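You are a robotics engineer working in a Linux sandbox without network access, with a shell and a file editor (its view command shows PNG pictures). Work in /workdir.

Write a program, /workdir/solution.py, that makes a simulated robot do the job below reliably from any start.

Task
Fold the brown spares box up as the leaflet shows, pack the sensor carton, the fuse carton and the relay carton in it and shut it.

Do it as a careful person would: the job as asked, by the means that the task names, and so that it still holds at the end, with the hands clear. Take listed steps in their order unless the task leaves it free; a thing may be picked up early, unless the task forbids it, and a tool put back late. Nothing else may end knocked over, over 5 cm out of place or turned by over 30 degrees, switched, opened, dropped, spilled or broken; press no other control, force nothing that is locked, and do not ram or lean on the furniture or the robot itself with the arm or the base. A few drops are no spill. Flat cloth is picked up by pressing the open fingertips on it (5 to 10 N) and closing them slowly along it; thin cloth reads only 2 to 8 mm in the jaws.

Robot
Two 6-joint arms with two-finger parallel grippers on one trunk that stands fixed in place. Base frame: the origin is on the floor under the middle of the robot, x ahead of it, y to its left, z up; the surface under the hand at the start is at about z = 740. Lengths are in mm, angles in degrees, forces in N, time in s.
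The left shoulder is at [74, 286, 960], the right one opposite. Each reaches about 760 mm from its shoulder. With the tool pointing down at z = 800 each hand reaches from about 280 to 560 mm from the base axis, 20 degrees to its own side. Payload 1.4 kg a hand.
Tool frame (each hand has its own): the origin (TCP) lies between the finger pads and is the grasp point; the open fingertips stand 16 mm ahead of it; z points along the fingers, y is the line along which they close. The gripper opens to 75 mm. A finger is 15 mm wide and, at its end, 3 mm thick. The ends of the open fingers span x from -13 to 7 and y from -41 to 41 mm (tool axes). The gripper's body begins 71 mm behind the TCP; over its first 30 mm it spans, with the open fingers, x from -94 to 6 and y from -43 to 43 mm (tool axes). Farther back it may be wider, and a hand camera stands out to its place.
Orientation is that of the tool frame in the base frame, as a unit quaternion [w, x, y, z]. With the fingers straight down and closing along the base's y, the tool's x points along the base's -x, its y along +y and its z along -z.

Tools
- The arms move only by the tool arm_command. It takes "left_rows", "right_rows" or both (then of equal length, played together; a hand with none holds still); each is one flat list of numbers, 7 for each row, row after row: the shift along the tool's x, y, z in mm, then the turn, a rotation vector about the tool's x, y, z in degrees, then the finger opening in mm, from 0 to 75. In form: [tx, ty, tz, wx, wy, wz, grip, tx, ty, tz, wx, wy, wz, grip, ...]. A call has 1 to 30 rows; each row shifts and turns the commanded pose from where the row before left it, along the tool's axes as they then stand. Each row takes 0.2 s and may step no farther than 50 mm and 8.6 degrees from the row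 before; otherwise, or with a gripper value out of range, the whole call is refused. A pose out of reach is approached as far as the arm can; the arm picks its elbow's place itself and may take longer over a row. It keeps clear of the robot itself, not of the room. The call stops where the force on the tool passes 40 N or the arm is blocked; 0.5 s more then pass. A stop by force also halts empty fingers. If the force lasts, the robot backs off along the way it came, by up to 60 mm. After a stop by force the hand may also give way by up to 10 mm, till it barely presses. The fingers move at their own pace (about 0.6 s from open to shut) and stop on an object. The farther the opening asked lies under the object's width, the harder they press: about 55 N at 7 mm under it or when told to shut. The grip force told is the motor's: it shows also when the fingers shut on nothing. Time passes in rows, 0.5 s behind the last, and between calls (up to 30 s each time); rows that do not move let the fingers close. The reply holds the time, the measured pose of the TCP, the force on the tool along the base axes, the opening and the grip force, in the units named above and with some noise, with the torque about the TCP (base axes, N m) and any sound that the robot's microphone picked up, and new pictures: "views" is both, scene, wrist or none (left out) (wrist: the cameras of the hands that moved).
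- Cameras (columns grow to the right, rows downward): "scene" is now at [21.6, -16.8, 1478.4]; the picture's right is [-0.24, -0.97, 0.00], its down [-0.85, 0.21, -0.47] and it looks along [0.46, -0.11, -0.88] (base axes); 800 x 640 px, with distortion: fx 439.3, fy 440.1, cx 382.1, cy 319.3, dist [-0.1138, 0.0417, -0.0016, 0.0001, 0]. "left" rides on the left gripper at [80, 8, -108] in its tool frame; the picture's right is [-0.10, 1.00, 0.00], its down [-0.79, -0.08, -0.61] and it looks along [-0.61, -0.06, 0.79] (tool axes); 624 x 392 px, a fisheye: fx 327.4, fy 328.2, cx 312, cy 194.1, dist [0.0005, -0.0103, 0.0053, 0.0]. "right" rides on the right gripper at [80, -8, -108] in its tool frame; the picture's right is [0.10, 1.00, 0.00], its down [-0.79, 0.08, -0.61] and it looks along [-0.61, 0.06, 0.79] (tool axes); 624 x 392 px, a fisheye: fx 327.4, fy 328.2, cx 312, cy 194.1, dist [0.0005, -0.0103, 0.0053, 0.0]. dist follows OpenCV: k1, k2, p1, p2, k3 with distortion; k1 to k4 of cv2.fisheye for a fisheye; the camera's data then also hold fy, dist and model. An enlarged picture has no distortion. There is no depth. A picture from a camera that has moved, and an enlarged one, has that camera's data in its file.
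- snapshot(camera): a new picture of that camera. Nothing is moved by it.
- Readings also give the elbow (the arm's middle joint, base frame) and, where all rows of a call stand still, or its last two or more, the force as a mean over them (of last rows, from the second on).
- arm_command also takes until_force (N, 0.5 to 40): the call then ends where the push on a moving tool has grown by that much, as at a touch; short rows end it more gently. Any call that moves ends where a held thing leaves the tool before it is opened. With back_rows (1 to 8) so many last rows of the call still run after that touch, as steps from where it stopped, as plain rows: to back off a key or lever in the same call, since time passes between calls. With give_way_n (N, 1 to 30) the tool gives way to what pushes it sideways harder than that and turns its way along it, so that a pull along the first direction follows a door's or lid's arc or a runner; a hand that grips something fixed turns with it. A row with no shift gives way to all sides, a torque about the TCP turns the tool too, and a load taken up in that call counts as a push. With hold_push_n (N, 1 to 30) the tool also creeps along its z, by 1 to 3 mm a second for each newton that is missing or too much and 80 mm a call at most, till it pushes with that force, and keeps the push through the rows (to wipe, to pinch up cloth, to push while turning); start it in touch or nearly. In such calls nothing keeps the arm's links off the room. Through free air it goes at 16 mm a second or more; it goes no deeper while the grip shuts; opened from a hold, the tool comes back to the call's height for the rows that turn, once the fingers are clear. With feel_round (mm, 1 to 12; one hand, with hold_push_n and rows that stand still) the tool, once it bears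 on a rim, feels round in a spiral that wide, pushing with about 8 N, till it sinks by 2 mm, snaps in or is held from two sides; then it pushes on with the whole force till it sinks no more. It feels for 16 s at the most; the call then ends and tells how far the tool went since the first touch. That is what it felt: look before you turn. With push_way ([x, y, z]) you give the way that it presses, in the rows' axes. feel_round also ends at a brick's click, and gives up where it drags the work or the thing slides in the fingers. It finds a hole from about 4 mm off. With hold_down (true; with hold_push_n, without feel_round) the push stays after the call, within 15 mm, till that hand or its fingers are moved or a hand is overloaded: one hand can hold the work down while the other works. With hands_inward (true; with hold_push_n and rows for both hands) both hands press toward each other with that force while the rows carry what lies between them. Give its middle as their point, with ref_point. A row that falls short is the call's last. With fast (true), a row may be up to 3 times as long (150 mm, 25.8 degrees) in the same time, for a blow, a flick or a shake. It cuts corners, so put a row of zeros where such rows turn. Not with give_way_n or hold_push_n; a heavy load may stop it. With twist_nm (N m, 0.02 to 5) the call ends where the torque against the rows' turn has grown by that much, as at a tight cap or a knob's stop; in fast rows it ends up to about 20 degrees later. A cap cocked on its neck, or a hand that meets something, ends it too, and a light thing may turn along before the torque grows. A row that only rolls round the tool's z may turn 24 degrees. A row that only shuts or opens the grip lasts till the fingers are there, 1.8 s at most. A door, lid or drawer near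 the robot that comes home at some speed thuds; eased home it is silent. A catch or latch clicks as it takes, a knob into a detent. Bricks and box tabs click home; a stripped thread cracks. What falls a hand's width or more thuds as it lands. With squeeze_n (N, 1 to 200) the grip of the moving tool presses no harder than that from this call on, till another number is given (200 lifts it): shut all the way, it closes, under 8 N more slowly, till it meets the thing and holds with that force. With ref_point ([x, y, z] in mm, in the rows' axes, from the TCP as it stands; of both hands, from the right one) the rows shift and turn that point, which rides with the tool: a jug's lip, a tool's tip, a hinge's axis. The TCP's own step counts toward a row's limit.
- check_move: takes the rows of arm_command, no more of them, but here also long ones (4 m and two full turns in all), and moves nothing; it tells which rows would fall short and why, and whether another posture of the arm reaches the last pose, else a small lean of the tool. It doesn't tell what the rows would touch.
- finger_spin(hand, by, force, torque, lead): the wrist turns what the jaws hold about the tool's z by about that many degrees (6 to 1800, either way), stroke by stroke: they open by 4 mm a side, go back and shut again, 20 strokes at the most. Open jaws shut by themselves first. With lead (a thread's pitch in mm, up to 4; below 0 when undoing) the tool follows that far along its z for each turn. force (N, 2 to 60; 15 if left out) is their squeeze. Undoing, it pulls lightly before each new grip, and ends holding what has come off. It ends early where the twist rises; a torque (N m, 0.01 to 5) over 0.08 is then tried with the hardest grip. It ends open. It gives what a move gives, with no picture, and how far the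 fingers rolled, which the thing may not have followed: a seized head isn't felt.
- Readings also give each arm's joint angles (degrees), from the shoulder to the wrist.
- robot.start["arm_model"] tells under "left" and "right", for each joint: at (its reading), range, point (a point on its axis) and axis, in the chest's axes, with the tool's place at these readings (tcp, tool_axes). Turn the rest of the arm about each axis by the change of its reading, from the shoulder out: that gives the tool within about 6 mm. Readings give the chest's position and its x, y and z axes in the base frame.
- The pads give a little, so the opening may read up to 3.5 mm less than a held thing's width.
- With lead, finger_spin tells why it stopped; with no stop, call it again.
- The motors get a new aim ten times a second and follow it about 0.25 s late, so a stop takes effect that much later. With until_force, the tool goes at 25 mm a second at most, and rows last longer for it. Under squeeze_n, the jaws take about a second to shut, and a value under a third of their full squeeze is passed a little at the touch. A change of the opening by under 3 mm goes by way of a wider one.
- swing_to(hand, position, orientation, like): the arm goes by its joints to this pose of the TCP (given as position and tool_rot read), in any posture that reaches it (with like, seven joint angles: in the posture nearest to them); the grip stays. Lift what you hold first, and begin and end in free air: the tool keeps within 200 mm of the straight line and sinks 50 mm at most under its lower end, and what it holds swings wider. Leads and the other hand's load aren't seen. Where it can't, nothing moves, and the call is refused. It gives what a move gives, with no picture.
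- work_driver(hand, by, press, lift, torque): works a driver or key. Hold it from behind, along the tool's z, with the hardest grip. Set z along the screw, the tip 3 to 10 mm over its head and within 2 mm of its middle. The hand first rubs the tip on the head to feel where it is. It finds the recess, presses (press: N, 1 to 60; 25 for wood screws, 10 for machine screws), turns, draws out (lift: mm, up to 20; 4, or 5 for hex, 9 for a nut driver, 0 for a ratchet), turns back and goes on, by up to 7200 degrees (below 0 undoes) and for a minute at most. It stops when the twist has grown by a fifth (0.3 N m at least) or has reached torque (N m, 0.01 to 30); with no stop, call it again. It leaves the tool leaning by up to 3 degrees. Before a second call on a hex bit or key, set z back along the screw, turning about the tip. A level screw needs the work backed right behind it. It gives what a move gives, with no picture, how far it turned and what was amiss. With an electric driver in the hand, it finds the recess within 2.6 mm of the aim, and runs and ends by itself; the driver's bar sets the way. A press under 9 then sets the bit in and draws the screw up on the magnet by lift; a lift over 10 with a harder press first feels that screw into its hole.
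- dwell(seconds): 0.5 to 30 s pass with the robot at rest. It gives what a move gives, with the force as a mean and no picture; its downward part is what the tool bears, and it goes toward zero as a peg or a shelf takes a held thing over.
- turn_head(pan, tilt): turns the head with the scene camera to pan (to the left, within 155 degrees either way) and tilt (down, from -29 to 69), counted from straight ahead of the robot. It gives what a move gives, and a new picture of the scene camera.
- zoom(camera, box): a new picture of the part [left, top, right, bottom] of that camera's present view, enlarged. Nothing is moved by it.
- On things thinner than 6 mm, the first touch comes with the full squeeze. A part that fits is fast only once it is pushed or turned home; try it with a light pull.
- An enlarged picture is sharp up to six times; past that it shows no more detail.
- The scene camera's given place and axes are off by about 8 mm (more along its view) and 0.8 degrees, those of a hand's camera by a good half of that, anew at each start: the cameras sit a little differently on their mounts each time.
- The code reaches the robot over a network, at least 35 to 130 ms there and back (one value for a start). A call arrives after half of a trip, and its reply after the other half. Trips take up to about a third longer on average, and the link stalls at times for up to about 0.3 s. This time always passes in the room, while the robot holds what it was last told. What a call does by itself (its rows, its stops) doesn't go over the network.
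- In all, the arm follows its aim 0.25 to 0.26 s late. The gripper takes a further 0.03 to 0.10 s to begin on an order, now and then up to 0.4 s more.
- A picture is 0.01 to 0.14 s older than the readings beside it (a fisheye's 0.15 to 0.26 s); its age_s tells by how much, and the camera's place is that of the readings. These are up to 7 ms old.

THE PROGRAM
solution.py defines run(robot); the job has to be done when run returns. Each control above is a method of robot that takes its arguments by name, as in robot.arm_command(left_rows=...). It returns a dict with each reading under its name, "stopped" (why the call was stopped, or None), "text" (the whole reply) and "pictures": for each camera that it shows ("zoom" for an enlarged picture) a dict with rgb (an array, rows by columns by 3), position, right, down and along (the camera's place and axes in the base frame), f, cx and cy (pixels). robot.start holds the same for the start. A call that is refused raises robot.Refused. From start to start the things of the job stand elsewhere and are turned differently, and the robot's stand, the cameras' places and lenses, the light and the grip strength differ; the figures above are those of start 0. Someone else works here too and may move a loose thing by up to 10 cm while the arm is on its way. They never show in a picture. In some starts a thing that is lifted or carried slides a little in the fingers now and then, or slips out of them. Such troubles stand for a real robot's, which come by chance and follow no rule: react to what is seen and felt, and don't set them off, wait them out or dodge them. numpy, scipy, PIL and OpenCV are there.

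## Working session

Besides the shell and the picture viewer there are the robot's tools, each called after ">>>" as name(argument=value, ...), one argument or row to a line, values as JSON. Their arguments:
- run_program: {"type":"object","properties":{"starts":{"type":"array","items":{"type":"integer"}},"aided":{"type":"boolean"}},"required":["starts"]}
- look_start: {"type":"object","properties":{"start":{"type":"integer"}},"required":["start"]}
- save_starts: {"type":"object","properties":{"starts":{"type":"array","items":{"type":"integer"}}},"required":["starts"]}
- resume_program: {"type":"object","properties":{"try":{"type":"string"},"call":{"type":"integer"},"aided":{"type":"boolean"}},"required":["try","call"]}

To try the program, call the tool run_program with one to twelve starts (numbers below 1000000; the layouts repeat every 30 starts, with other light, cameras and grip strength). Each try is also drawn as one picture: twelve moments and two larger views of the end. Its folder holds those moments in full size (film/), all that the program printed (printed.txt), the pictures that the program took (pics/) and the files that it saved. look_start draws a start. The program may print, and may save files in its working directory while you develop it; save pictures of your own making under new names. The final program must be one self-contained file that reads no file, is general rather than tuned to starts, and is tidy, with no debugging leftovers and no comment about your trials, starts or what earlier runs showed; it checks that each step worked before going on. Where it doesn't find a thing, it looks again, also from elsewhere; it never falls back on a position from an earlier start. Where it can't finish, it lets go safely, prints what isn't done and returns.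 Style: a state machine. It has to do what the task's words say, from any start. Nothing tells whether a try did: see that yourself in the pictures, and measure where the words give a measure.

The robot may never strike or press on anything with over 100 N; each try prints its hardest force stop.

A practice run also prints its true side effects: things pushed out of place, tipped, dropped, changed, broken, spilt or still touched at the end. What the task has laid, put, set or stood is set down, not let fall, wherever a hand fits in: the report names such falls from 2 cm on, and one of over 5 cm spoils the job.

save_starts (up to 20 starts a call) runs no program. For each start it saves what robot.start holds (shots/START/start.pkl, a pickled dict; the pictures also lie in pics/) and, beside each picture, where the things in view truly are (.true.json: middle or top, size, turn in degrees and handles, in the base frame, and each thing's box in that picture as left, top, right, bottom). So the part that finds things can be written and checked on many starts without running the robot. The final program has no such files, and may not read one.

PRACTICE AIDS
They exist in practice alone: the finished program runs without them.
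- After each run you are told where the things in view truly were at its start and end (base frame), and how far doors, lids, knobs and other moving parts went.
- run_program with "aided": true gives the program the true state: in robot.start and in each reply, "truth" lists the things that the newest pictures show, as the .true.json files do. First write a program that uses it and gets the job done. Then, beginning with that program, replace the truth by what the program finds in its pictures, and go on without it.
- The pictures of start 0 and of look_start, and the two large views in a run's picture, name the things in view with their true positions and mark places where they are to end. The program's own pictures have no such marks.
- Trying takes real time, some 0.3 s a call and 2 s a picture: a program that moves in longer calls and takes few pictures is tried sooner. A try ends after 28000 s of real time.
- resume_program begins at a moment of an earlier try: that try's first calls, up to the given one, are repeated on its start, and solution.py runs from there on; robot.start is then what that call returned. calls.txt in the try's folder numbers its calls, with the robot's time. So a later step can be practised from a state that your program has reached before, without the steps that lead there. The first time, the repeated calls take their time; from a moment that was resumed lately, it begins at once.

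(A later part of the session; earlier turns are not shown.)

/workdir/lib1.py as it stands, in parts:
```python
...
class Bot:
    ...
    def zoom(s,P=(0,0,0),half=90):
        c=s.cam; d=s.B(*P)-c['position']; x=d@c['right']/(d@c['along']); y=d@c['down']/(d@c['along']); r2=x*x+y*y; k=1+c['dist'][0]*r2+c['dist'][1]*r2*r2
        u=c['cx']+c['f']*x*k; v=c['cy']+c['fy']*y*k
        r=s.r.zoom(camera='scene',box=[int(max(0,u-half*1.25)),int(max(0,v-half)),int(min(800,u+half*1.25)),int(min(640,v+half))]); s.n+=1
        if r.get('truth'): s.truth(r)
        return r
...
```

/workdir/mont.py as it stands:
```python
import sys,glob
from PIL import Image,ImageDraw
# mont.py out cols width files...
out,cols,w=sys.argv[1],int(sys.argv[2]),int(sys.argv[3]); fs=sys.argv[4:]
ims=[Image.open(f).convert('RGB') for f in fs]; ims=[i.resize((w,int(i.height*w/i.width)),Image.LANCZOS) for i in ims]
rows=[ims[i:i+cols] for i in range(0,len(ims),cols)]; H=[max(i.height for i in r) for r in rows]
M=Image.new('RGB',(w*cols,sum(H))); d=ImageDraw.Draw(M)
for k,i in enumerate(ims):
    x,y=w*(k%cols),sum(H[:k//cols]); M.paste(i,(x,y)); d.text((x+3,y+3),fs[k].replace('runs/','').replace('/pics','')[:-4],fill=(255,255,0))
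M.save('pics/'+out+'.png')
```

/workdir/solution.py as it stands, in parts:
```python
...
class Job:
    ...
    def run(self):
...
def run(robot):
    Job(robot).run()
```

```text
truly, parts that move: brown spares box right front ear turns from 90 (shut) to 0 (open) degrees: 0 at the start, -72.6 to 159.1 on the way, 89.5 at the end; brown spares box right side turns from 90 (shut) to 0 (open) degrees: 0 at the start, -0.1 to 158.7 on the way, 89.3 at the end; brown spares box left front ear turns from 90 (shut) to 0 (open) degrees: 0 at the start, -25.8 to 153.8 on the way, 89.4 at the end; brown spares box front wall turns from 90 (shut) to 0 (open) degrees: -0 at the start, -0 to 91.5 on the way, 89.2 at the end; brown spares box wall top turns from 90 (shut) to 0 (open) degrees: -0 at the start, -0 to 97.3 on the way, 84.1 at the end; brown spares box left side turns from 90 (shut) to 0 (open) degrees: 0 at the start, 0 to 145.2 on the way, 89.2 at the end; brown spares box inner wall turns from 90 (shut) to 0 (open) degrees: -0 at the start, -0 to 107.1 on the way, 94.8 at the end; brown spares box right back ear turns from 90 (shut) to 0 (open) degrees: 0 at the start, -72.6 to 154.8 on the way, 89.2 at the end
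The box is folded, packed and shut.

start 239: the program ran to its end; ended at 742 s after 239 calls; force stops 0; side effects: none; picture: runs/153_start239/film.png
truly, at the start (base frame, mm): brown spares box middle [464.0, -144.0, 741.0], turned 94.0 degrees; sensor carton middle [406.0, 298.0, 752.0], turned -38.0 degrees; brown spares box inside top [462.0, -144.0, 743.0], turned 94.0 degrees; fuse carton middle [568.0, -375.0, 750.0], turned -152.0 degrees; relay carton middle [366.0, -336.0, 753.0], turned -66.0 degrees; brown spares box left lid wing middle [294.0, -269.0, 741.0], turned to 0.0 degrees (shut 90.0, open 0.0); brown spares box right lid wing middle [277.0, -47.0, 741.0], turned to 0.0 degrees (shut 90.0, open 0.0); brown spares box left back ear middle [384.0, -271.0, 741.0], turned to 0.0 degrees (shut 90.0, open 0.0); brown spares box right back ear middle [365.0, -31.0, 741.0], turned to 0.0 degrees (shut 90.0, open 0.0); brown spares box lid middle [288.0, -158.0, 741.0], turned to -0.0 degrees (shut 90.0, open 0.0); brown spares box lid flap middle [207.0, -164.0, 741.0], turned to -0.0 degrees (shut 90.0, open 0.0); brown spares box back wall middle [374.0, -151.0, 741.0], turned to -0.0 degrees (shut 90.0, open 0.0); brown spares box left side middle [473.0, -265.0, 741.0], turned to 0.0 degrees (shut 90.0, open 0.0); brown spares box right side middle [455.0, -24.0, 741.0], turned to 0.0 degrees (shut 90.0, open 0.0); brown spares box left front ear middle [565.0, -257.0, 741.0], turned to 0.0 degrees (shut 90.0, open 0.0); brown spares box right front ear middle [546.0, -17.0, 741.0], turned to 0.0 degrees (shut 90.0, open 0.0)
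truly, at the end (base frame, mm): brown spares box middle [381.0, -18.0, 741.0], turned -177.0 degrees; sensor carton middle [438.0, -18.0, 755.0], turned -176.0 degrees; brown spares box inside top [381.0, -20.0, 743.0], turned -177.0 degrees; fuse carton middle [378.0, -17.0, 753.0], turned -176.0 degrees; relay carton middle [321.0, -21.0, 756.0], turned -177.0 degrees; brown spares box wall top middle [377.0, 50.0, 780.0], turned to 84.5 degrees (shut 90.0, open 0.0); brown spares box back wall middle [385.0, -91.0, 761.0], turned to 86.7 degrees (shut 90.0, open 0.0); brown spares box front wall middle [377.0, 53.0, 761.0], turned to 89.2 degrees (shut 90.0, open 0.0); brown spares box inner wall middle [377.0, 46.0, 762.0], turned to 94.4 degrees (shut 90.0, open 0.0); brown spares box lid flap middle [378.0, 42.0, 764.0], turned to 85.8 degrees (shut 90.0, open 0.0); brown spares box right back ear middle [305.0, -91.0, 761.0], turned to 89.3 degrees (shut 90.0, open 0.0); brown spares box right front ear middle [299.0, 46.0, 761.0], turned to 89.5 degrees (shut 90.0, open 0.0); brown spares box left back ear middle [465.0, -82.0, 761.0], turned to 89.3 degrees (shut 90.0, open 0.0); brown spares box lid middle [381.0, -25.0, 779.0], turned to 93.4 degrees (shut 90.0, open 0.0); brown spares box right lid wing middle [287.0, -28.0, 765.0], turned to 98.9 degrees (shut 90.0, open 0.0); brown spares box right side middle [279.0, -24.0, 761.0], turned to 88.9 degrees (shut 90.0, open 0.0)
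truly, parts that move: brown spares box left lid wing turns from 90 (shut) to 0 (open) degrees: 0 at the start, 0 to 169.4 on the way, 96.8 at the end; brown spares box right lid wing turns from 90 (shut) to 0 (open) degrees: 0 at the start, 0 to 172 on the way, 98.9 at the end; brown spares box left back ear turns from 90 (shut) to 0 (open) degrees: 0 at the start, -75.4 to 159.7 on the way, 89.3 at the end; brown spares box right back ear turns from 90 (shut) to 0 (open) degrees: 0 at the start, -74.2 to 157.3 on the way, 89.3 at the end; brown spares box lid turns from 90 (shut) to 0 (open) degrees: -0 at the start, -0.5 to 93.4 on the way, 93.4 at the end; brown spares box lid flap turns from 90 (shut) to 0 (open) degrees: -0 at the start, -0 to 114.3 on the way, 85.8 at the end; brown spares box back wall turns from 90 (shut) to 0 (open) degrees: -0 at the start, -0.4 to 90.7 on the way, 86.7 at the end; brown spares box left side turns from 90 (shut) to 0 (open) degrees: 0 at the start, -0.1 to 159.5 on the way, 88.9 at the end
The box is folded, packed and shut.

start 240: the program ran to its end; ended at 804 s after 256 calls; force stops 0; side effects: none; picture: runs/153_start240/film.png
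truly, at the start (base frame, mm): brown spares box middle [517.0, -167.0, 741.0], turned -150.0 degrees; sensor carton middle [324.0, 136.0, 752.0], turned -100.0 degrees; brown spares box inside top [518.0, -168.0, 743.0], turned -150.0 degrees; fuse carton middle [266.0, -312.0, 750.0], turned 147.0 degrees; relay carton middle [273.0, -119.0, 753.0], turned -177.0 degrees; brown spares box right side middle [413.0, -227.0, 741.0], turned to 0.0 degrees (shut 90.0, open 0.0); brown spares box right front ear middle [367.0, -147.0, 741.0], turned to 0.0 degrees (shut 90.0, open 0.0); brown spares box right back ear middle [458.0, -305.0, 741.0], turned to 0.0 degrees (shut 90.0, open 0.0); brown spares box inner wall middle [450.0, -50.0, 741.0], turned to 0.0 degrees (shut 90.0, open 0.0); brown spares box front wall middle [472.0, -88.0, 741.0], turned to -0.0 degrees (shut 90.0, open 0.0); brown spares box wall top middle [461.0, -69.0, 741.0], turned to -0.0 degrees (shut 90.0, open 0.0); brown spares box right lid wing middle [510.0, -377.0, 741.0], turned to 0.0 degrees (shut 90.0, open 0.0); brown spares box back wall middle [562.0, -246.0, 741.0], turned to -0.0 degrees (shut 90.0, open 0.0); brown spares box lid middle [605.0, -320.0, 741.0], turned to 0.0 degrees (shut 90.0, open 0.0); brown spares box left front ear middle [576.0, -27.0, 741.0], turned to 0.0 degrees (shut 90.0, open 0.0); brown spares box left side middle [622.0, -107.0, 741.0], turned to 0.0 degrees (shut 90.0, open 0.0)
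truly, at the end (base frame, mm): brown spares box middle [372.0, -4.0, 741.0], turned -177.0 degrees; sensor carton middle [432.0, 0.0, 755.0], turned -177.0 degrees; brown spares box inside top [372.0, -5.0, 743.0], turned -177.0 degrees; brown spares box wall top middle [368.0, 65.0, 780.0], turned to 85.0 degrees (shut 90.0, open 0.0); brown spares box front wall middle [368.0, 68.0, 761.0], turned to 89.2 degrees (shut 90.0, open 0.0); brown spares box back wall middle [377.0, -76.0, 761.0], turned to 86.7 degrees (shut 90.0, open 0.0); brown spares box inner wall middle [368.0, 61.0, 762.0], turned to 93.9 degrees (shut 90.0, open 0.0); brown spares box lid flap middle [369.0, 56.0, 764.0], turned to 85.6 degrees (shut 90.0, open 0.0); brown spares box right back ear middle [296.0, -77.0, 761.0], turned to 89.3 degrees (shut 90.0, open 0.0); brown spares box right front ear middle [290.0, 60.0, 761.0], turned to 89.5 degrees (shut 90.0, open 0.0); brown spares box left front ear middle [446.0, 69.0, 761.0], turned to 89.5 degrees (shut 90.0, open 0.0); brown spares box lid middle [373.0, -11.0, 779.0], turned to 93.6 degrees (shut 90.0, open 0.0); brown spares box left back ear middle [456.0, -67.0, 761.0], turned to 89.3 degrees (shut 90.0, open 0.0); brown spares box right lid wing middle [278.0, -14.0, 765.0], turned to 98.5 degrees (shut 90.0, open 0.0); brown spares box right side middle [271.0, -10.0, 761.0], turned to 89.0 degrees (shut 90.0, open 0.0); brown spares box left lid wing middle [467.0, -3.0, 765.0], turned to 98.4 degrees (shut 90.0, open 0.0)
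truly, parts that move: brown spares box right side turns from 90 (shut) to 0 (open) degrees: 0 at the start, -0.1 to 159.5 on the way, 89 at the end; brown spares box right front ear turns from 90 (shut) to 0 (open) degrees: 0 at the start, -75.5 to 159.6 on the way, 89.5 at the end; brown spares box right back ear turns from 90 (shut) to 0 (open) degrees: 0 at the start, -75.4 to 160.2 on the way, 89.3 at the end; brown spares box inner wall turns from 90 (shut) to 0 (open) degrees: 0 at the start, 0 to 109.3 on the way, 93.9 at the end; brown spares box front wall turns from 90 (shut) to 0 (open) degrees: -0 at the start, -0.1 to 91.2 on the way, 89.2 at the end; brown spares box wall top turns from 90 (shut) to 0 (open) degrees: -0 at the start, -0.4 to 98.5 on the way, 85 at the end; brown spares box right lid wing turns from 90 (shut) to 0 (open) degrees: 0 at the start, 0 to 172 on the way, 98.5 at the end; brown spares box back wall turns from 90 (shut) to 0 (open) degrees: -0 at the start, -0.6 to 90.7 on the way, 86.7 at the end
The box is folded, packed and shut.

start 241: the program ran to its end; ended at 787 s after 251 calls; force stops 0; side effects: none; picture: runs/153_start241/film.png
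truly, at the start (base frame, mm): brown spares box middle [480.0, 37.0, 741.0], turned -160.0 degrees; sensor carton middle [236.0, 205.0, 752.0], turned 82.0 degrees; brown spares box inside top [481.0, 35.0, 743.0], turned -160.0 degrees; fuse carton middle [241.0, -112.0, 750.0], turned -40.0 degrees; relay carton middle [406.0, -276.0, 753.0], turned 171.0 degrees; brown spares box right front ear middle [336.0, 82.0, 741.0], turned to 0.0 degrees (shut 90.0, open 0.0); brown spares box right side middle [367.0, -4.0, 741.0], turned to 0.0 degrees (shut 90.0, open 0.0); brown spares box wall top middle [442.0, 143.0, 741.0], turned to -0.0 degrees (shut 90.0, open 0.0); brown spares box front wall middle [449.0, 122.0, 741.0], turned to -0.0 degrees (shut 90.0, open 0.0); brown spares box inner wall middle [434.0, 164.0, 741.0], turned to 0.0 degrees (shut 90.0, open 0.0); brown spares box right back ear middle [397.0, -89.0, 741.0], turned to 0.0 degrees (shut 90.0, open 0.0); brown spares box right lid wing middle [436.0, -169.0, 741.0], turned to 0.0 degrees (shut 90.0, open 0.0); brown spares box back wall middle [511.0, -49.0, 741.0], turned to -0.0 degrees (shut 90.0, open 0.0); brown spares box left front ear middle [562.0, 164.0, 741.0], turned to 0.0 degrees (shut 90.0, open 0.0); brown spares box lid middle [540.0, -129.0, 741.0], turned to 0.0 degrees (shut 90.0, open 0.0); brown spares box left side middle [594.0, 78.0, 741.0], turned to 0.0 degrees (shut 90.0, open 0.0)
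truly, at the end (base frame, mm): brown spares box middle [378.0, -23.0, 741.0], turned -177.0 degrees; sensor carton middle [441.0, -10.0, 755.0], turned 3.0 degrees; brown spares box inside top [378.0, -25.0, 743.0], turned -177.0 degrees; fuse carton middle [377.0, -24.0, 753.0], turned -178.0 degrees; relay carton middle [314.0, -23.0, 756.0], turned 3.0 degrees; brown spares box wall top middle [374.0, 45.0, 780.0], turned to 84.9 degrees (shut 90.0, open 0.0); brown spares box front wall middle [374.0, 49.0, 761.0], turned to 89.2 degrees (shut 90.0, open 0.0); brown spares box back wall middle [382.0, -96.0, 761.0], turned to 86.8 degrees (shut 90.0, open 0.0); brown spares box inner wall middle [374.0, 42.0, 762.0], turned to 94.0 degrees (shut 90.0, open 0.0); brown spares box lid flap middle [374.0, 37.0, 763.0], turned to 85.3 degrees (shut 90.0, open 0.0); brown spares box right back ear middle [301.0, -96.0, 761.0], turned to 89.4 degrees (shut 90.0, open 0.0); brown spares box right front ear middle [296.0, 41.0, 761.0], turned to 89.5 degrees (shut 90.0, open 0.0); brown spares box lid middle [378.0, -30.0, 779.0], turned to 94.0 degrees (shut 90.0, open 0.0); brown spares box left back ear middle [461.0, -87.0, 760.0], turned to 89.3 degrees (shut 90.0, open 0.0); brown spares box right lid wing middle [283.0, -33.0, 765.0], turned to 99.0 degrees (shut 90.0, open 0.0); brown spares box right side middle [276.0, -29.0, 761.0], turned to 89.1 degrees (shut 90.0, open 0.0)
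truly, parts that move: brown spares box right front ear turns from 90 (shut) to 0 (open) degrees: 0 at the start, -75.2 to 155.2 on the way, 89.5 at the end; brown spares box right side turns from 90 (shut) to 0 (open) degrees: 0 at the start, -0.1 to 159.5 on the way, 89.1 at the end; brown spares box wall top turns from 90 (shut) to 0 (open) degrees: -0 at the start, -0 to 97.8 on the way, 84.9 at the end; brown spares box front wall turns from 90 (shut) to 0 (open) degrees: -0 at the start, -0.1 to 90.7 on the way, 89.2 at the end; brown spares box inner wall turns from 90 (shut) to 0 (open) degrees: 0 at the start, 0 to 108.8 on the way, 94 at the end; brown spares box right back ear turns from 90 (shut) to 0 (open) degrees: 0 at the start, -75.1 to 156.7 on the way, 89.4 at the end; brown spares box right lid wing turns from 90 (shut) to 0 (open) degrees: 0 at the start, 0 to 172 on the way, 99 at the end; brown spares box back wall turns from 90 (shut) to 0 (open) degrees: -0 at the start, -0.6 to 90.7 on the way, 86.8 at the end
Trouble while packing the cartons: the fuse carton is not under the hand
The box is folded, packed and shut.

start 242: the program ran to its end; ended at 741 s after 229 calls; force stops 0; side effects: none; picture: runs/153_start242/film.png
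truly, at the start (base frame, mm): brown spares box middle [403.0, -2.0, 741.0], turned 2.0 degrees; sensor carton middle [341.0, 378.0, 752.0], turned -14.0 degrees; brown spares box inside top [403.0, 0.0, 743.0], turned 2.0 degrees; fuse carton middle [317.0, -222.0, 750.0], turned 34.0 degrees; relay carton middle [570.0, -187.0, 753.0], turned -65.0 degrees; brown spares box left back ear middle [280.0, 84.0, 741.0], turned to 0.0 degrees (shut 90.0, open 0.0); brown spares box inner wall middle [407.0, -137.0, 741.0], turned to 0.0 degrees (shut 90.0, open 0.0); brown spares box left lid wing middle [287.0, 173.0, 741.0], turned to 0.0 degrees (shut 90.0, open 0.0); brown spares box back wall middle [400.0, 89.0, 741.0], turned to -0.0 degrees (shut 90.0, open 0.0); brown spares box wall top middle [407.0, -115.0, 741.0], turned to -0.0 degrees (shut 90.0, open 0.0); brown spares box left front ear middle [286.0, -97.0, 741.0], turned to 0.0 degrees (shut 90.0, open 0.0); brown spares box front wall middle [406.0, -93.0, 741.0], turned to -0.0 degrees (shut 90.0, open 0.0); brown spares box left side middle [283.0, -6.0, 741.0], turned to 0.0 degrees (shut 90.0, open 0.0); brown spares box lid middle [398.0, 174.0, 741.0], turned to 0.0 degrees (shut 90.0, open 0.0); brown spares box lid flap middle [395.0, 255.0, 741.0], turned to 0.0 degrees (shut 90.0, open 0.0); brown spares box right front ear middle [526.0, -90.0, 741.0], turned to 0.0 degrees (shut 90.0, open 0.0)
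truly, at the end (base frame, mm): brown spares box middle [377.0, -8.0, 741.0], turned -178.0 degrees; sensor carton middle [435.0, -5.0, 755.0], turned -178.0 degrees; brown spares box inside top [377.0, -10.0, 743.0], turned -178.0 degrees; brown spares box wall top middle [374.0, 60.0, 780.0], turned to 84.8 degrees (shut 90.0, open 0.0); brown spares box front wall middle [374.0, 63.0, 761.0], turned to 89.2 degrees (shut 90.0, open 0.0); brown spares box back wall middle [380.0, -81.0, 761.0], turned to 86.8 degrees (shut 90.0, open 0.0); brown spares box inner wall middle [374.0, 56.0, 762.0], turned to 94.1 degrees (shut 90.0, open 0.0); brown spares box lid flap middle [374.0, 52.0, 761.0], turned to 84.7 degrees (shut 90.0, open 0.0); brown spares box lid middle [377.0, -16.0, 778.0], turned to 94.7 degrees (shut 90.0, open 0.0); brown spares box right lid wing middle [282.0, -17.0, 764.0], turned to 98.8 degrees (shut 90.0, open 0.0); brown spares box right side middle [276.0, -13.0, 761.0], turned to 91.9 degrees (shut 90.0, open 0.0); brown spares box left lid wing middle [472.0, -9.0, 764.0], turned to 99.2 degrees (shut 90.0, open 0.0); brown spares box left side middle [478.0, -4.0, 761.0], turned to 90.8 degrees (shut 90.0, open 0.0); leaflet middle [688.0, 395.0, 873.0], turned -95.0 degrees
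truly, parts that move: brown spares box left back ear turns from 90 (shut) to 0 (open) degrees: 0 at the start, -75.7 to 157.2 on the way, 89.3 at the end; brown spares box inner wall turns from 90 (shut) to 0 (open) degrees: 0 at the start, 0 to 108.8 on the way, 94.1 at the end; brown spares box left lid wing turns from 90 (shut) to 0 (open) degrees: 0 at the start, 0 to 172 on the way, 99.2 at the end; brown spares box back wall turns from 90 (shut) to 0 (open) degrees: -0 at the start, -0.6 to 90.7 on the way, 86.8 at the end; brown spares box wall top turns from 90 (shut) to 0 (open) degrees: -0 at the start, -0 to 97.9 on the way, 84.8 at the end; brown spares box left front ear turns from 90 (shut) to 0 (open) degrees: 0 at the start, -75.8 to 157.5 on the way, 89.5 at the end; brown spares box front wall turns from 90 (shut) to 0 (open) degrees: -0 at the start, -0.1 to 90.9 on the way, 89.2 at the end; brown spares box left side turns from 90 (shut) to 0 (open) degrees: 0 at the start, -0.1 to 159.6 on the way, 90.8 at the end
The box is folded, packed and shut.

start 243: the program ran to its end; ended at 784 s after 250 calls; force stops 0; side effects: none; picture: runs/153_start243/film.png
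truly, at the start (base frame, mm): brown spares box middle [367.0, 5.0, 741.0], turned -126.0 degrees; sensor carton middle [398.0, 265.0, 752.0], turned -33.0 degrees; brown spares box inside top [368.0, 4.0, 743.0], turned -126.0 degrees; fuse carton middle [215.0, -248.0, 750.0], turned 79.0 degrees; relay carton middle [275.0, -179.0, 753.0], turned 83.0 degrees; brown spares box left front ear middle [362.0, 156.0, 741.0], turned to 0.0 degrees (shut 90.0, open 0.0); brown spares box left side middle [437.0, 103.0, 741.0], turned to 0.0 degrees (shut 90.0, open 0.0); brown spares box front wall middle [293.0, 58.0, 741.0], turned to -0.0 degrees (shut 90.0, open 0.0); brown spares box wall top middle [275.0, 71.0, 741.0], turned to -0.0 degrees (shut 90.0, open 0.0); brown spares box inner wall middle [257.0, 84.0, 741.0], turned to 0.0 degrees (shut 90.0, open 0.0); brown spares box right side middle [296.0, -93.0, 741.0], turned to 0.0 degrees (shut 90.0, open 0.0); brown spares box right back ear middle [370.0, -145.0, 741.0], turned to 0.0 degrees (shut 90.0, open 0.0); brown spares box left back ear middle [510.0, 51.0, 741.0], turned to 0.0 degrees (shut 90.0, open 0.0); brown spares box right front ear middle [222.0, -39.0, 741.0], turned to 0.0 degrees (shut 90.0, open 0.0); brown spares box right lid wing middle [447.0, -189.0, 741.0], turned to 0.0 degrees (shut 90.0, open 0.0); brown spares box back wall middle [441.0, -48.0, 741.0], turned to -0.0 degrees (shut 90.0, open 0.0)
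truly, at the end (base frame, mm): brown spares box middle [381.0, -5.0, 741.0], turned -177.0 degrees; sensor carton middle [440.0, -7.0, 755.0], turned -177.0 degrees; brown spares box inside top [381.0, -7.0, 743.0], turned -177.0 degrees; relay carton middle [320.0, -11.0, 756.0], turned 3.0 degrees; brown spares box wall top middle [376.0, 63.0, 780.0], turned to 85.6 degrees (shut 90.0, open 0.0); brown spares box front wall middle [376.0, 66.0, 761.0], turned to 89.2 degrees (shut 90.0, open 0.0); brown spares box inner wall middle [377.0, 59.0, 761.0], turned to 93.3 degrees (shut 90.0, open 0.0); brown spares box back wall middle [385.0, -78.0, 761.0], turned to 86.9 degrees (shut 90.0, open 0.0); brown spares box lid flap middle [377.0, 55.0, 760.0], turned to 84.3 degrees (shut 90.0, open 0.0); brown spares box right back ear middle [305.0, -78.0, 761.0], turned to 89.3 degrees (shut 90.0, open 0.0); brown spares box right front ear middle [298.0, 58.0, 761.0], turned to 89.5 degrees (shut 90.0, open 0.0); brown spares box left front ear middle [455.0, 68.0, 761.0], turned to 89.5 degrees (shut 90.0, open 0.0); brown spares box left back ear middle [464.0, -69.0, 761.0], turned to 89.3 degrees (shut 90.0, open 0.0); brown spares box lid middle [381.0, -12.0, 777.0], turned to 95.0 degrees (shut 90.0, open 0.0); brown spares box right lid wing middle [286.0, -16.0, 763.0], turned to 98.6 degrees (shut 90.0, open 0.0); brown spares box right side middle [279.0, -11.0, 761.0], turned to 89.4 degrees (shut 90.0, open 0.0)
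truly, parts that move: brown spares box left front ear turns from 90 (shut) to 0 (open) degrees: 0 at the start, -76.5 to 157.6 on the way, 89.5 at the end; brown spares box left side turns from 90 (shut) to 0 (open) degrees: 0 at the start, -0.1 to 159.9 on the way, 89.4 at the end; brown spares box front wall turns from 90 (shut) to 0 (open) degrees: -0 at the start, -0.1 to 90.7 on the way, 89.2 at the end; brown spares box wall top turns from 90 (shut) to 0 (open) degrees: -0 at the start, -0 to 98.1 on the way, 85.6 at the end; brown spares box inner wall turns from 90 (shut) to 0 (open) degrees: 0 at the start, 0 to 108.9 on the way, 93.3 at the end; brown spares box right side turns from 90 (shut) to 0 (open) degrees: 0 at the start, -0.1 to 159.3 on the way, 89.4 at the end; brown spares box right back ear turns from 90 (shut) to 0 (open) degrees: 0 at the start, -74.4 to 154.4 on the way, 89.3 at the end; brown spares box left back ear turns from 90 (shut) to 0 (open) degrees: 0 at the start, -76.4 to 156.4 on the way, 89.3 at the end
Trouble while folding the lid's wings: stopped in row 16 (left hand): the arm was blocked; the commanded pose is now the measured one
The box is folded, packed and shut.

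start 244: the program ran to its end; ended at 701 s after 220 calls; force stops 0; side effects: none; picture: runs/153_start244/film.png
truly, at the start (base frame, mm): brown spares box middle [411.0, -106.0, 741.0], turned -68.0 degrees; sensor carton middle [547.0, 278.0, 752.0], turned -57.0 degrees; brown spares box inside top [413.0, -106.0, 743.0], turned -68.0 degrees; fuse carton middle [379.0, -341.0, 750.0], turned 105.0 degrees; relay carton middle [487.0, -400.0, 753.0], turned 125.0 degrees; brown spares box left front ear middle [281.0, -29.0, 741.0], turned to 0.0 degrees (shut 90.0, open 0.0); brown spares box right front ear middle [371.0, -252.0, 741.0], turned to 0.0 degrees (shut 90.0, open 0.0); brown spares box left side middle [366.0, 6.0, 741.0], turned to 0.0 degrees (shut 90.0, open 0.0); brown spares box inner wall middle [286.0, -157.0, 741.0], turned to 0.0 degrees (shut 90.0, open 0.0); brown spares box right side middle [456.0, -218.0, 741.0], turned to 0.0 degrees (shut 90.0, open 0.0); brown spares box wall top middle [306.0, -149.0, 741.0], turned to -0.0 degrees (shut 90.0, open 0.0); brown spares box front wall middle [327.0, -140.0, 741.0], turned to -0.0 degrees (shut 90.0, open 0.0); brown spares box left back ear middle [450.0, 39.0, 741.0], turned to 0.0 degrees (shut 90.0, open 0.0); brown spares box right back ear middle [539.0, -185.0, 741.0], turned to 0.0 degrees (shut 90.0, open 0.0); brown spares box back wall middle [495.0, -73.0, 741.0], turned to -0.0 degrees (shut 90.0, open 0.0); brown spares box left lid wing middle [536.0, 63.0, 741.0], turned to 0.0 degrees (shut 90.0, open 0.0)
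truly, at the end (base frame, mm): brown spares box middle [388.0, -16.0, 741.0], turned -177.0 degrees; sensor carton middle [446.0, -14.0, 755.0], turned -177.0 degrees; brown spares box inside top [388.0, -18.0, 743.0], turned -177.0 degrees; fuse carton middle [384.0, -16.0, 753.0], turned 2.0 degrees; relay carton middle [328.0, -16.0, 756.0], turned 2.0 degrees; brown spares box wall top middle [385.0, 52.0, 780.0], turned to 84.3 degrees (shut 90.0, open 0.0); brown spares box front wall middle [385.0, 56.0, 761.0], turned to 89.2 degrees (shut 90.0, open 0.0); brown spares box back wall middle [391.0, -89.0, 761.0], turned to 86.7 degrees (shut 90.0, open 0.0); brown spares box inner wall middle [385.0, 48.0, 762.0], turned to 94.6 degrees (shut 90.0, open 0.0); brown spares box lid flap middle [385.0, 44.0, 764.0], turned to 85.6 degrees (shut 90.0, open 0.0); brown spares box right back ear middle [311.0, -88.0, 761.0], turned to 89.3 degrees (shut 90.0, open 0.0); brown spares box right front ear middle [307.0, 49.0, 761.0], turned to 89.5 degrees (shut 90.0, open 0.0); brown spares box lid middle [388.0, -23.0, 779.0], turned to 93.6 degrees (shut 90.0, open 0.0); brown spares box left back ear middle [471.0, -81.0, 761.0], turned to 89.3 degrees (shut 90.0, open 0.0); brown spares box right lid wing middle [294.0, -25.0, 765.0], turned to 99.3 degrees (shut 90.0, open 0.0); brown spares box right side middle [286.0, -21.0, 761.0], turned to 89.0 degrees (shut 90.0, open 0.0)
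truly, parts that move: brown spares box left front ear turns from 90 (shut) to 0 (open) degrees: 0 at the start, -74 to 162.2 on the way, 89.8 at the end; brown spares box right front ear turns from 90 (shut) to 0 (open) degrees: 0 at the start, -74 to 155.6 on the way, 89.5 at the end; brown spares box left side turns from 90 (shut) to 0 (open) degrees: 0 at the start, 0 to 159.1 on the way, 89 at the end; brown spares box inner wall turns from 90 (shut) to 0 (open) degrees: 0 at the start, 0 to 108.9 on the way, 94.6 at the end; brown spares box right side turns from 90 (shut) to 0 (open) degrees: 0 at the start, -0.1 to 159.1 on the way, 89 at the end; brown spares box wall top turns from 90 (shut) to 0 (open) degrees: -0 at the start, -0 to 98.6 on the way, 84.3 at the end; brown spares box front wall turns from 90 (shut) to 0 (open) degrees: -0 at the start, -0.1 to 91.1 on the way, 89.2 at the end; brown spares box left back ear turns from 90 (shut) to 0 (open) degrees: 0 at the start, -74 to 156 on the way, 89.3 at the end
The box is folded, packed and shut.

start 245: the program ran to its end; ended at 779 s after 253 calls; force stops 0; side effects: none; picture: runs/153_start245/film.png
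truly, at the start (base frame, mm): brown spares box middle [416.0, -90.0, 741.0], turned -98.0 degrees; sensor carton middle [332.0, 180.0, 752.0], turned -178.0 degrees; brown spares box inside top [417.0, -90.0, 743.0], turned -98.0 degrees; fuse carton middle [456.0, -465.0, 750.0], turned -34.0 degrees; relay carton middle [484.0, -305.0, 753.0], turned 138.0 degrees; brown spares box left front ear middle [341.0, 42.0, 741.0], turned to 0.0 degrees (shut 90.0, open 0.0); brown spares box inner wall middle [282.0, -72.0, 741.0], turned to 0.0 degrees (shut 90.0, open 0.0); brown spares box wall top middle [304.0, -75.0, 741.0], turned to -0.0 degrees (shut 90.0, open 0.0); brown spares box front wall middle [326.0, -78.0, 741.0], turned to -0.0 degrees (shut 90.0, open 0.0); brown spares box left side middle [432.0, 30.0, 741.0], turned to 0.0 degrees (shut 90.0, open 0.0); brown spares box right front ear middle [309.0, -197.0, 741.0], turned to 0.0 degrees (shut 90.0, open 0.0); brown spares box right side middle [399.0, -209.0, 741.0], turned to 0.0 degrees (shut 90.0, open 0.0); brown spares box right back ear middle [489.0, -221.0, 741.0], turned to 0.0 degrees (shut 90.0, open 0.0); brown spares box left back ear middle [521.0, 17.0, 741.0], turned to 0.0 degrees (shut 90.0, open 0.0); brown spares box back wall middle [506.0, -102.0, 741.0], turned to -0.0 degrees (shut 90.0, open 0.0); brown spares box right lid wing middle [578.0, -224.0, 741.0], turned to 0.0 degrees (shut 90.0, open 0.0)
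truly, at the end (base frame, mm): brown spares box middle [390.0, -14.0, 741.0], turned -175.0 degrees; sensor carton middle [449.0, -14.0, 755.0], turned -177.0 degrees; brown spares box inside top [390.0, -16.0, 743.0], turned -175.0 degrees; brown spares box wall top middle [384.0, 54.0, 780.0], turned to 84.7 degrees (shut 90.0, open 0.0); brown spares box back wall middle [396.0, -87.0, 761.0], turned to 86.7 degrees (shut 90.0, open 0.0); brown spares box front wall middle [384.0, 57.0, 761.0], turned to 89.2 degrees (shut 90.0, open 0.0); brown spares box inner wall middle [385.0, 50.0, 762.0], turned to 94.2 degrees (shut 90.0, open 0.0); brown spares box lid flap middle [385.0, 46.0, 764.0], turned to 85.7 degrees (shut 90.0, open 0.0); brown spares box right back ear middle [316.0, -89.0, 761.0], turned to 89.2 degrees (shut 90.0, open 0.0); brown spares box right front ear middle [306.0, 47.0, 761.0], turned to 89.5 degrees (shut 90.0, open 0.0); brown spares box left front ear middle [463.0, 60.0, 761.0], turned to 89.5 degrees (shut 90.0, open 0.0); brown spares box lid middle [391.0, -21.0, 779.0], turned to 93.5 degrees (shut 90.0, open 0.0); brown spares box left back ear middle [476.0, -76.0, 761.0], turned to 89.2 degrees (shut 90.0, open 0.0); brown spares box right lid wing middle [296.0, -27.0, 765.0], turned to 97.0 degrees (shut 90.0, open 0.0); brown spares box right side middle [289.0, -23.0, 761.0], turned to 89.0 degrees (shut 90.0, open 0.0); brown spares box left lid wing middle [485.0, -11.0, 765.0], turned to 98.1 degrees (shut 90.0, open 0.0)
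truly, parts that move: brown spares box left front ear turns from 90 (shut) to 0 (open) degrees: 0 at the start, -75.5 to 157 on the way, 89.5 at the end; brown spares box inner wall turns from 90 (shut) to 0 (open) degrees: 0 at the start, 0 to 109.4 on the way, 94.2 at the end; brown spares box wall top turns from 90 (shut) to 0 (open) degrees: -0 at the start, -0 to 94.2 on the way, 84.7 at the end; brown spares box front wall turns from 90 (shut) to 0 (open) degrees: -0 at the start, -0.1 to 90.8 on the way, 89.2 at the end; brown spares box left side turns from 90 (shut) to 0 (open) degrees: 0 at the start, 0 to 159.6 on the way, 89 at the end; brown spares box right front ear turns from 90 (shut) to 0 (open) degrees: 0 at the start, -72.5 to 156.2 on the way, 89.5 at the end; brown spares box right side turns from 90 (shut) to 0 (open) degrees: 0 at the start, -0.1 to 158.7 on the way, 89 at the end; brown spares box right back ear turns from 90 (shut) to 0 (open) degrees: 0 at the start, -72.5 to 157.4 on the way, 89.2 at the end
The box is folded, packed and shut.

start 246: the program ran to its end; ended at 768 s after 250 calls; force stops 0; side effects: none; picture: runs/153_start246/film.png
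truly, at the start (base frame, mm): brown spares box middle [388.0, 169.0, 741.0], turned -123.0 degrees; sensor carton middle [499.0, 467.0, 752.0], turned -175.0 degrees; brown spares box inside top [389.0, 168.0, 743.0], turned -123.0 degrees; fuse carton middle [275.0, -61.0, 750.0], turned 16.0 degrees; relay carton middle [418.0, -193.0, 753.0], turned 19.0 degrees; brown spares box inner wall middle [275.0, 243.0, 741.0], turned to 0.0 degrees (shut 90.0, open 0.0); brown spares box wall top middle [293.0, 231.0, 741.0], turned to -0.0 degrees (shut 90.0, open 0.0); brown spares box front wall middle [312.0, 219.0, 741.0], turned to -0.0 degrees (shut 90.0, open 0.0); brown spares box left front ear middle [378.0, 320.0, 741.0], turned to 0.0 degrees (shut 90.0, open 0.0); brown spares box right side middle [322.0, 68.0, 741.0], turned to 0.0 degrees (shut 90.0, open 0.0); brown spares box right back ear middle [397.0, 19.0, 741.0], turned to 0.0 degrees (shut 90.0, open 0.0); brown spares box right front ear middle [245.0, 119.0, 741.0], turned to 0.0 degrees (shut 90.0, open 0.0); brown spares box left side middle [454.0, 270.0, 741.0], turned to 0.0 degrees (shut 90.0, open 0.0); brown spares box right lid wing middle [476.0, -22.0, 741.0], turned to 0.0 degrees (shut 90.0, open 0.0); brown spares box back wall middle [464.0, 119.0, 741.0], turned to -0.0 degrees (shut 90.0, open 0.0); brown spares box left back ear middle [529.0, 220.0, 741.0], turned to 0.0 degrees (shut 90.0, open 0.0)
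truly, at the end (base frame, mm): brown spares box middle [384.0, -15.0, 741.0], turned -176.0 degrees; sensor carton middle [440.0, -11.0, 755.0], turned -177.0 degrees; brown spares box inside top [384.0, -16.0, 743.0], turned -176.0 degrees; brown spares box wall top middle [380.0, 54.0, 780.0], turned to 84.9 degrees (shut 90.0, open 0.0); brown spares box front wall middle [380.0, 57.0, 761.0], turned to 89.2 degrees (shut 90.0, open 0.0); brown spares box back wall middle [389.0, -87.0, 761.0], turned to 86.7 degrees (shut 90.0, open 0.0); brown spares box inner wall middle [380.0, 50.0, 762.0], turned to 94.0 degrees (shut 90.0, open 0.0); brown spares box lid flap middle [381.0, 45.0, 764.0], turned to 85.5 degrees (shut 90.0, open 0.0); brown spares box right front ear middle [303.0, 49.0, 760.0], turned to 89.5 degrees (shut 90.0, open 0.0); brown spares box lid middle [385.0, -22.0, 779.0], turned to 93.7 degrees (shut 90.0, open 0.0); brown spares box left back ear middle [468.0, -78.0, 760.0], turned to 89.3 degrees (shut 90.0, open 0.0); brown spares box right lid wing middle [290.0, -25.0, 765.0], turned to 99.0 degrees (shut 90.0, open 0.0); brown spares box right side middle [283.0, -21.0, 761.0], turned to 91.0 degrees (shut 90.0, open 0.0); brown spares box left lid wing middle [479.0, -13.0, 765.0], turned to 98.4 degrees (shut 90.0, open 0.0); brown spares box left side middle [485.0, -8.0, 761.0], turned to 90.8 degrees (shut 90.0, open 0.0); leaflet middle [708.0, 445.0, 873.0], turned -96.0 degrees
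truly, parts that move: brown spares box inner wall turns from 90 (shut) to 0 (open) degrees: 0 at the start, 0 to 109.7 on the way, 94 at the end; brown spares box wall top turns from 90 (shut) to 0 (open) degrees: -0 at the start, -0 to 97.9 on the way, 84.9 at the end; brown spares box front wall turns from 90 (shut) to 0 (open) degrees: -0 at the start, -0.1 to 90.9 on the way, 89.2 at the end; brown spares box left front ear turns from 90 (shut) to 0 (open) degrees: 0 at the start, -75 to 153.5 on the way, 89.5 at the end; brown spares box right side turns from 90 (shut) to 0 (open) degrees: 0 at the start, -0.1 to 159 on the way, 91 at the end; brown spares box right back ear turns from 90 (shut) to 0 (open) degrees: 0 at the start, -73.5 to 157.8 on the way, 89.3 at the end; brown spares box right front ear turns from 90 (shut) to 0 (open) degrees: 0 at the start, -73.5 to 155.5 on the way, 89.5 at the end; brown spares box left side turns from 90 (shut) to 0 (open) degrees: 0 at the start, -0.1 to 159.4 on the way, 90.8 at the end
The box is folded, packed and shut.

start 247: the program ran to its end; ended at 731 s after 235 calls; force stops 1, the hardest at 40 N; side effects: none; picture: runs/153_start247/film.png
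truly, at the start (base frame, mm): brown spares box middle [454.0, -24.0, 741.0], turned -105.0 degrees; sensor carton middle [556.0, 353.0, 752.0], turned 93.0 degrees; brown spares box inside top [455.0, -25.0, 743.0], turned -105.0 degrees; fuse carton middle [316.0, -247.0, 750.0], turned -93.0 degrees; relay carton middle [499.0, -289.0, 753.0], turned -19.0 degrees; brown spares box right front ear middle [334.0, -116.0, 741.0], turned to 0.0 degrees (shut 90.0, open 0.0); brown spares box left front ear middle [397.0, 116.0, 741.0], turned to 0.0 degrees (shut 90.0, open 0.0); brown spares box right side middle [422.0, -141.0, 741.0], turned to 0.0 degrees (shut 90.0, open 0.0); brown spares box inner wall middle [323.0, 11.0, 741.0], turned to 0.0 degrees (shut 90.0, open 0.0); brown spares box wall top middle [345.0, 5.0, 741.0], turned to -0.0 degrees (shut 90.0, open 0.0); brown spares box front wall middle [366.0, 0.0, 741.0], turned to -0.0 degrees (shut 90.0, open 0.0); brown spares box right back ear middle [509.0, -164.0, 741.0], turned to 0.0 degrees (shut 90.0, open 0.0); brown spares box left side middle [485.0, 92.0, 741.0], turned to 0.0 degrees (shut 90.0, open 0.0); brown spares box back wall middle [541.0, -48.0, 741.0], turned to -0.0 degrees (shut 90.0, open 0.0); brown spares box right lid wing middle [597.0, -178.0, 741.0], turned to 0.0 degrees (shut 90.0, open 0.0); brown spares box left back ear middle [572.0, 68.0, 741.0], turned to 0.0 degrees (shut 90.0, open 0.0)
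truly, at the end (base frame, mm): brown spares box middle [389.0, -11.0, 741.0], turned -177.0 degrees; sensor carton middle [447.0, -6.0, 755.0], turned 4.0 degrees; brown spares box inside top [389.0, -12.0, 743.0], turned -177.0 degrees; brown spares box wall top middle [385.0, 58.0, 780.0], turned to 86.2 degrees (shut 90.0, open 0.0); brown spares box front wall middle [385.0, 61.0, 761.0], turned to 89.2 degrees (shut 90.0, open 0.0); brown spares box inner wall middle [386.0, 54.0, 761.0], turned to 92.7 degrees (shut 90.0, open 0.0); brown spares box back wall middle [393.0, -83.0, 761.0], turned to 86.8 degrees (shut 90.0, open 0.0); brown spares box lid flap middle [386.0, 50.0, 762.0], turned to 85.1 degrees (shut 90.0, open 0.0); brown spares box right back ear middle [313.0, -83.0, 761.0], turned to 89.2 degrees (shut 90.0, open 0.0); brown spares box right front ear middle [307.0, 53.0, 761.0], turned to 89.5 degrees (shut 90.0, open 0.0); brown spares box lid middle [390.0, -18.0, 778.0], turned to 94.2 degrees (shut 90.0, open 0.0); brown spares box right lid wing middle [295.0, -21.0, 764.0], turned to 98.6 degrees (shut 90.0, open 0.0); brown spares box right side middle [288.0, -16.0, 761.0], turned to 89.1 degrees (shut 90.0, open 0.0); brown spares box left lid wing middle [484.0, -10.0, 764.0], turned to 99.3 degrees (shut 90.0, open 0.0); brown spares box left side middle [490.0, -5.0, 761.0], turned to 91.5 degrees (shut 90.0, open 0.0)
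truly, parts that move: brown spares box right front ear turns from 90 (shut) to 0 (open) degrees: 0 at the start, -74.2 to 162.9 on the way, 89.5 at the end; brown spares box left front ear turns from 90 (shut) to 0 (open) degrees: 0 at the start, -74.5 to 154.3 on the way, 89.5 at the end; brown spares box right side turns from 90 (shut) to 0 (open) degrees: 0 at the start, -0.1 to 159.2 on the way, 89.1 at the end; brown spares box inner wall turns from 90 (shut) to 0 (open) degrees: 0 at the start, 0 to 109 on the way, 92.7 at the end; brown spares box wall top turns from 90 (shut) to 0 (open) degrees: -0 at the start, -0 to 98.2 on the way, 86.2 at the end; brown spares box front wall turns from 90 (shut) to 0 (open) degrees: -0 at the start, -0.1 to 91.2 on the way, 89.2 at the end; brown spares box right back ear turns from 90 (shut) to 0 (open) degrees: 0 at the start, -74.2 to 157.6 on the way, 89.2 at the end; brown spares box left side turns from 90 (shut) to 0 (open) degrees: 0 at the start, -0.1 to 159.3 on the way, 91.5 at the end
The box is folded, packed and shut.
```

```bash
cd /workdir && mkdir -p bak153 && cp p?.py solution.py bak153/ && cp pics/a.png pics/m147.png && python - <<'E'
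import glob,subprocess
fs=[]
for d in sorted(glob.glob('runs/153_start*')):
    z=sorted(glob.glob(d+'/pics/*zoom.png'))
    if len(z)>4: fs+= [z[-4],z[-1]]
print(len(fs))
subprocess.run(['python','mont.py','a','4','400']+fs[:12])
subprocess.run(['python','mont.py','b','4','400']+fs[12:])
E
cat runs/153_start*/printed.txt
```

```text
24
The box is folded, packed and shut.
The box is folded, packed and shut.
The box is folded, packed and shut.
The box is folded, packed and shut.
The box is folded, packed and shut.
Trouble while packing the cartons: the fuse carton is not under the hand
The box is folded, packed and shut.
The box is folded, packed and shut.
Trouble while folding the lid's wings: stopped in row 16 (left hand): the arm was blocked; the commanded pose is now the measured one
The box is folded, packed and shut.
The box is folded, packed and shut.
The box is folded, packed and shut.
The box is folded, packed and shut.
The box is folded, packed and shut.
```

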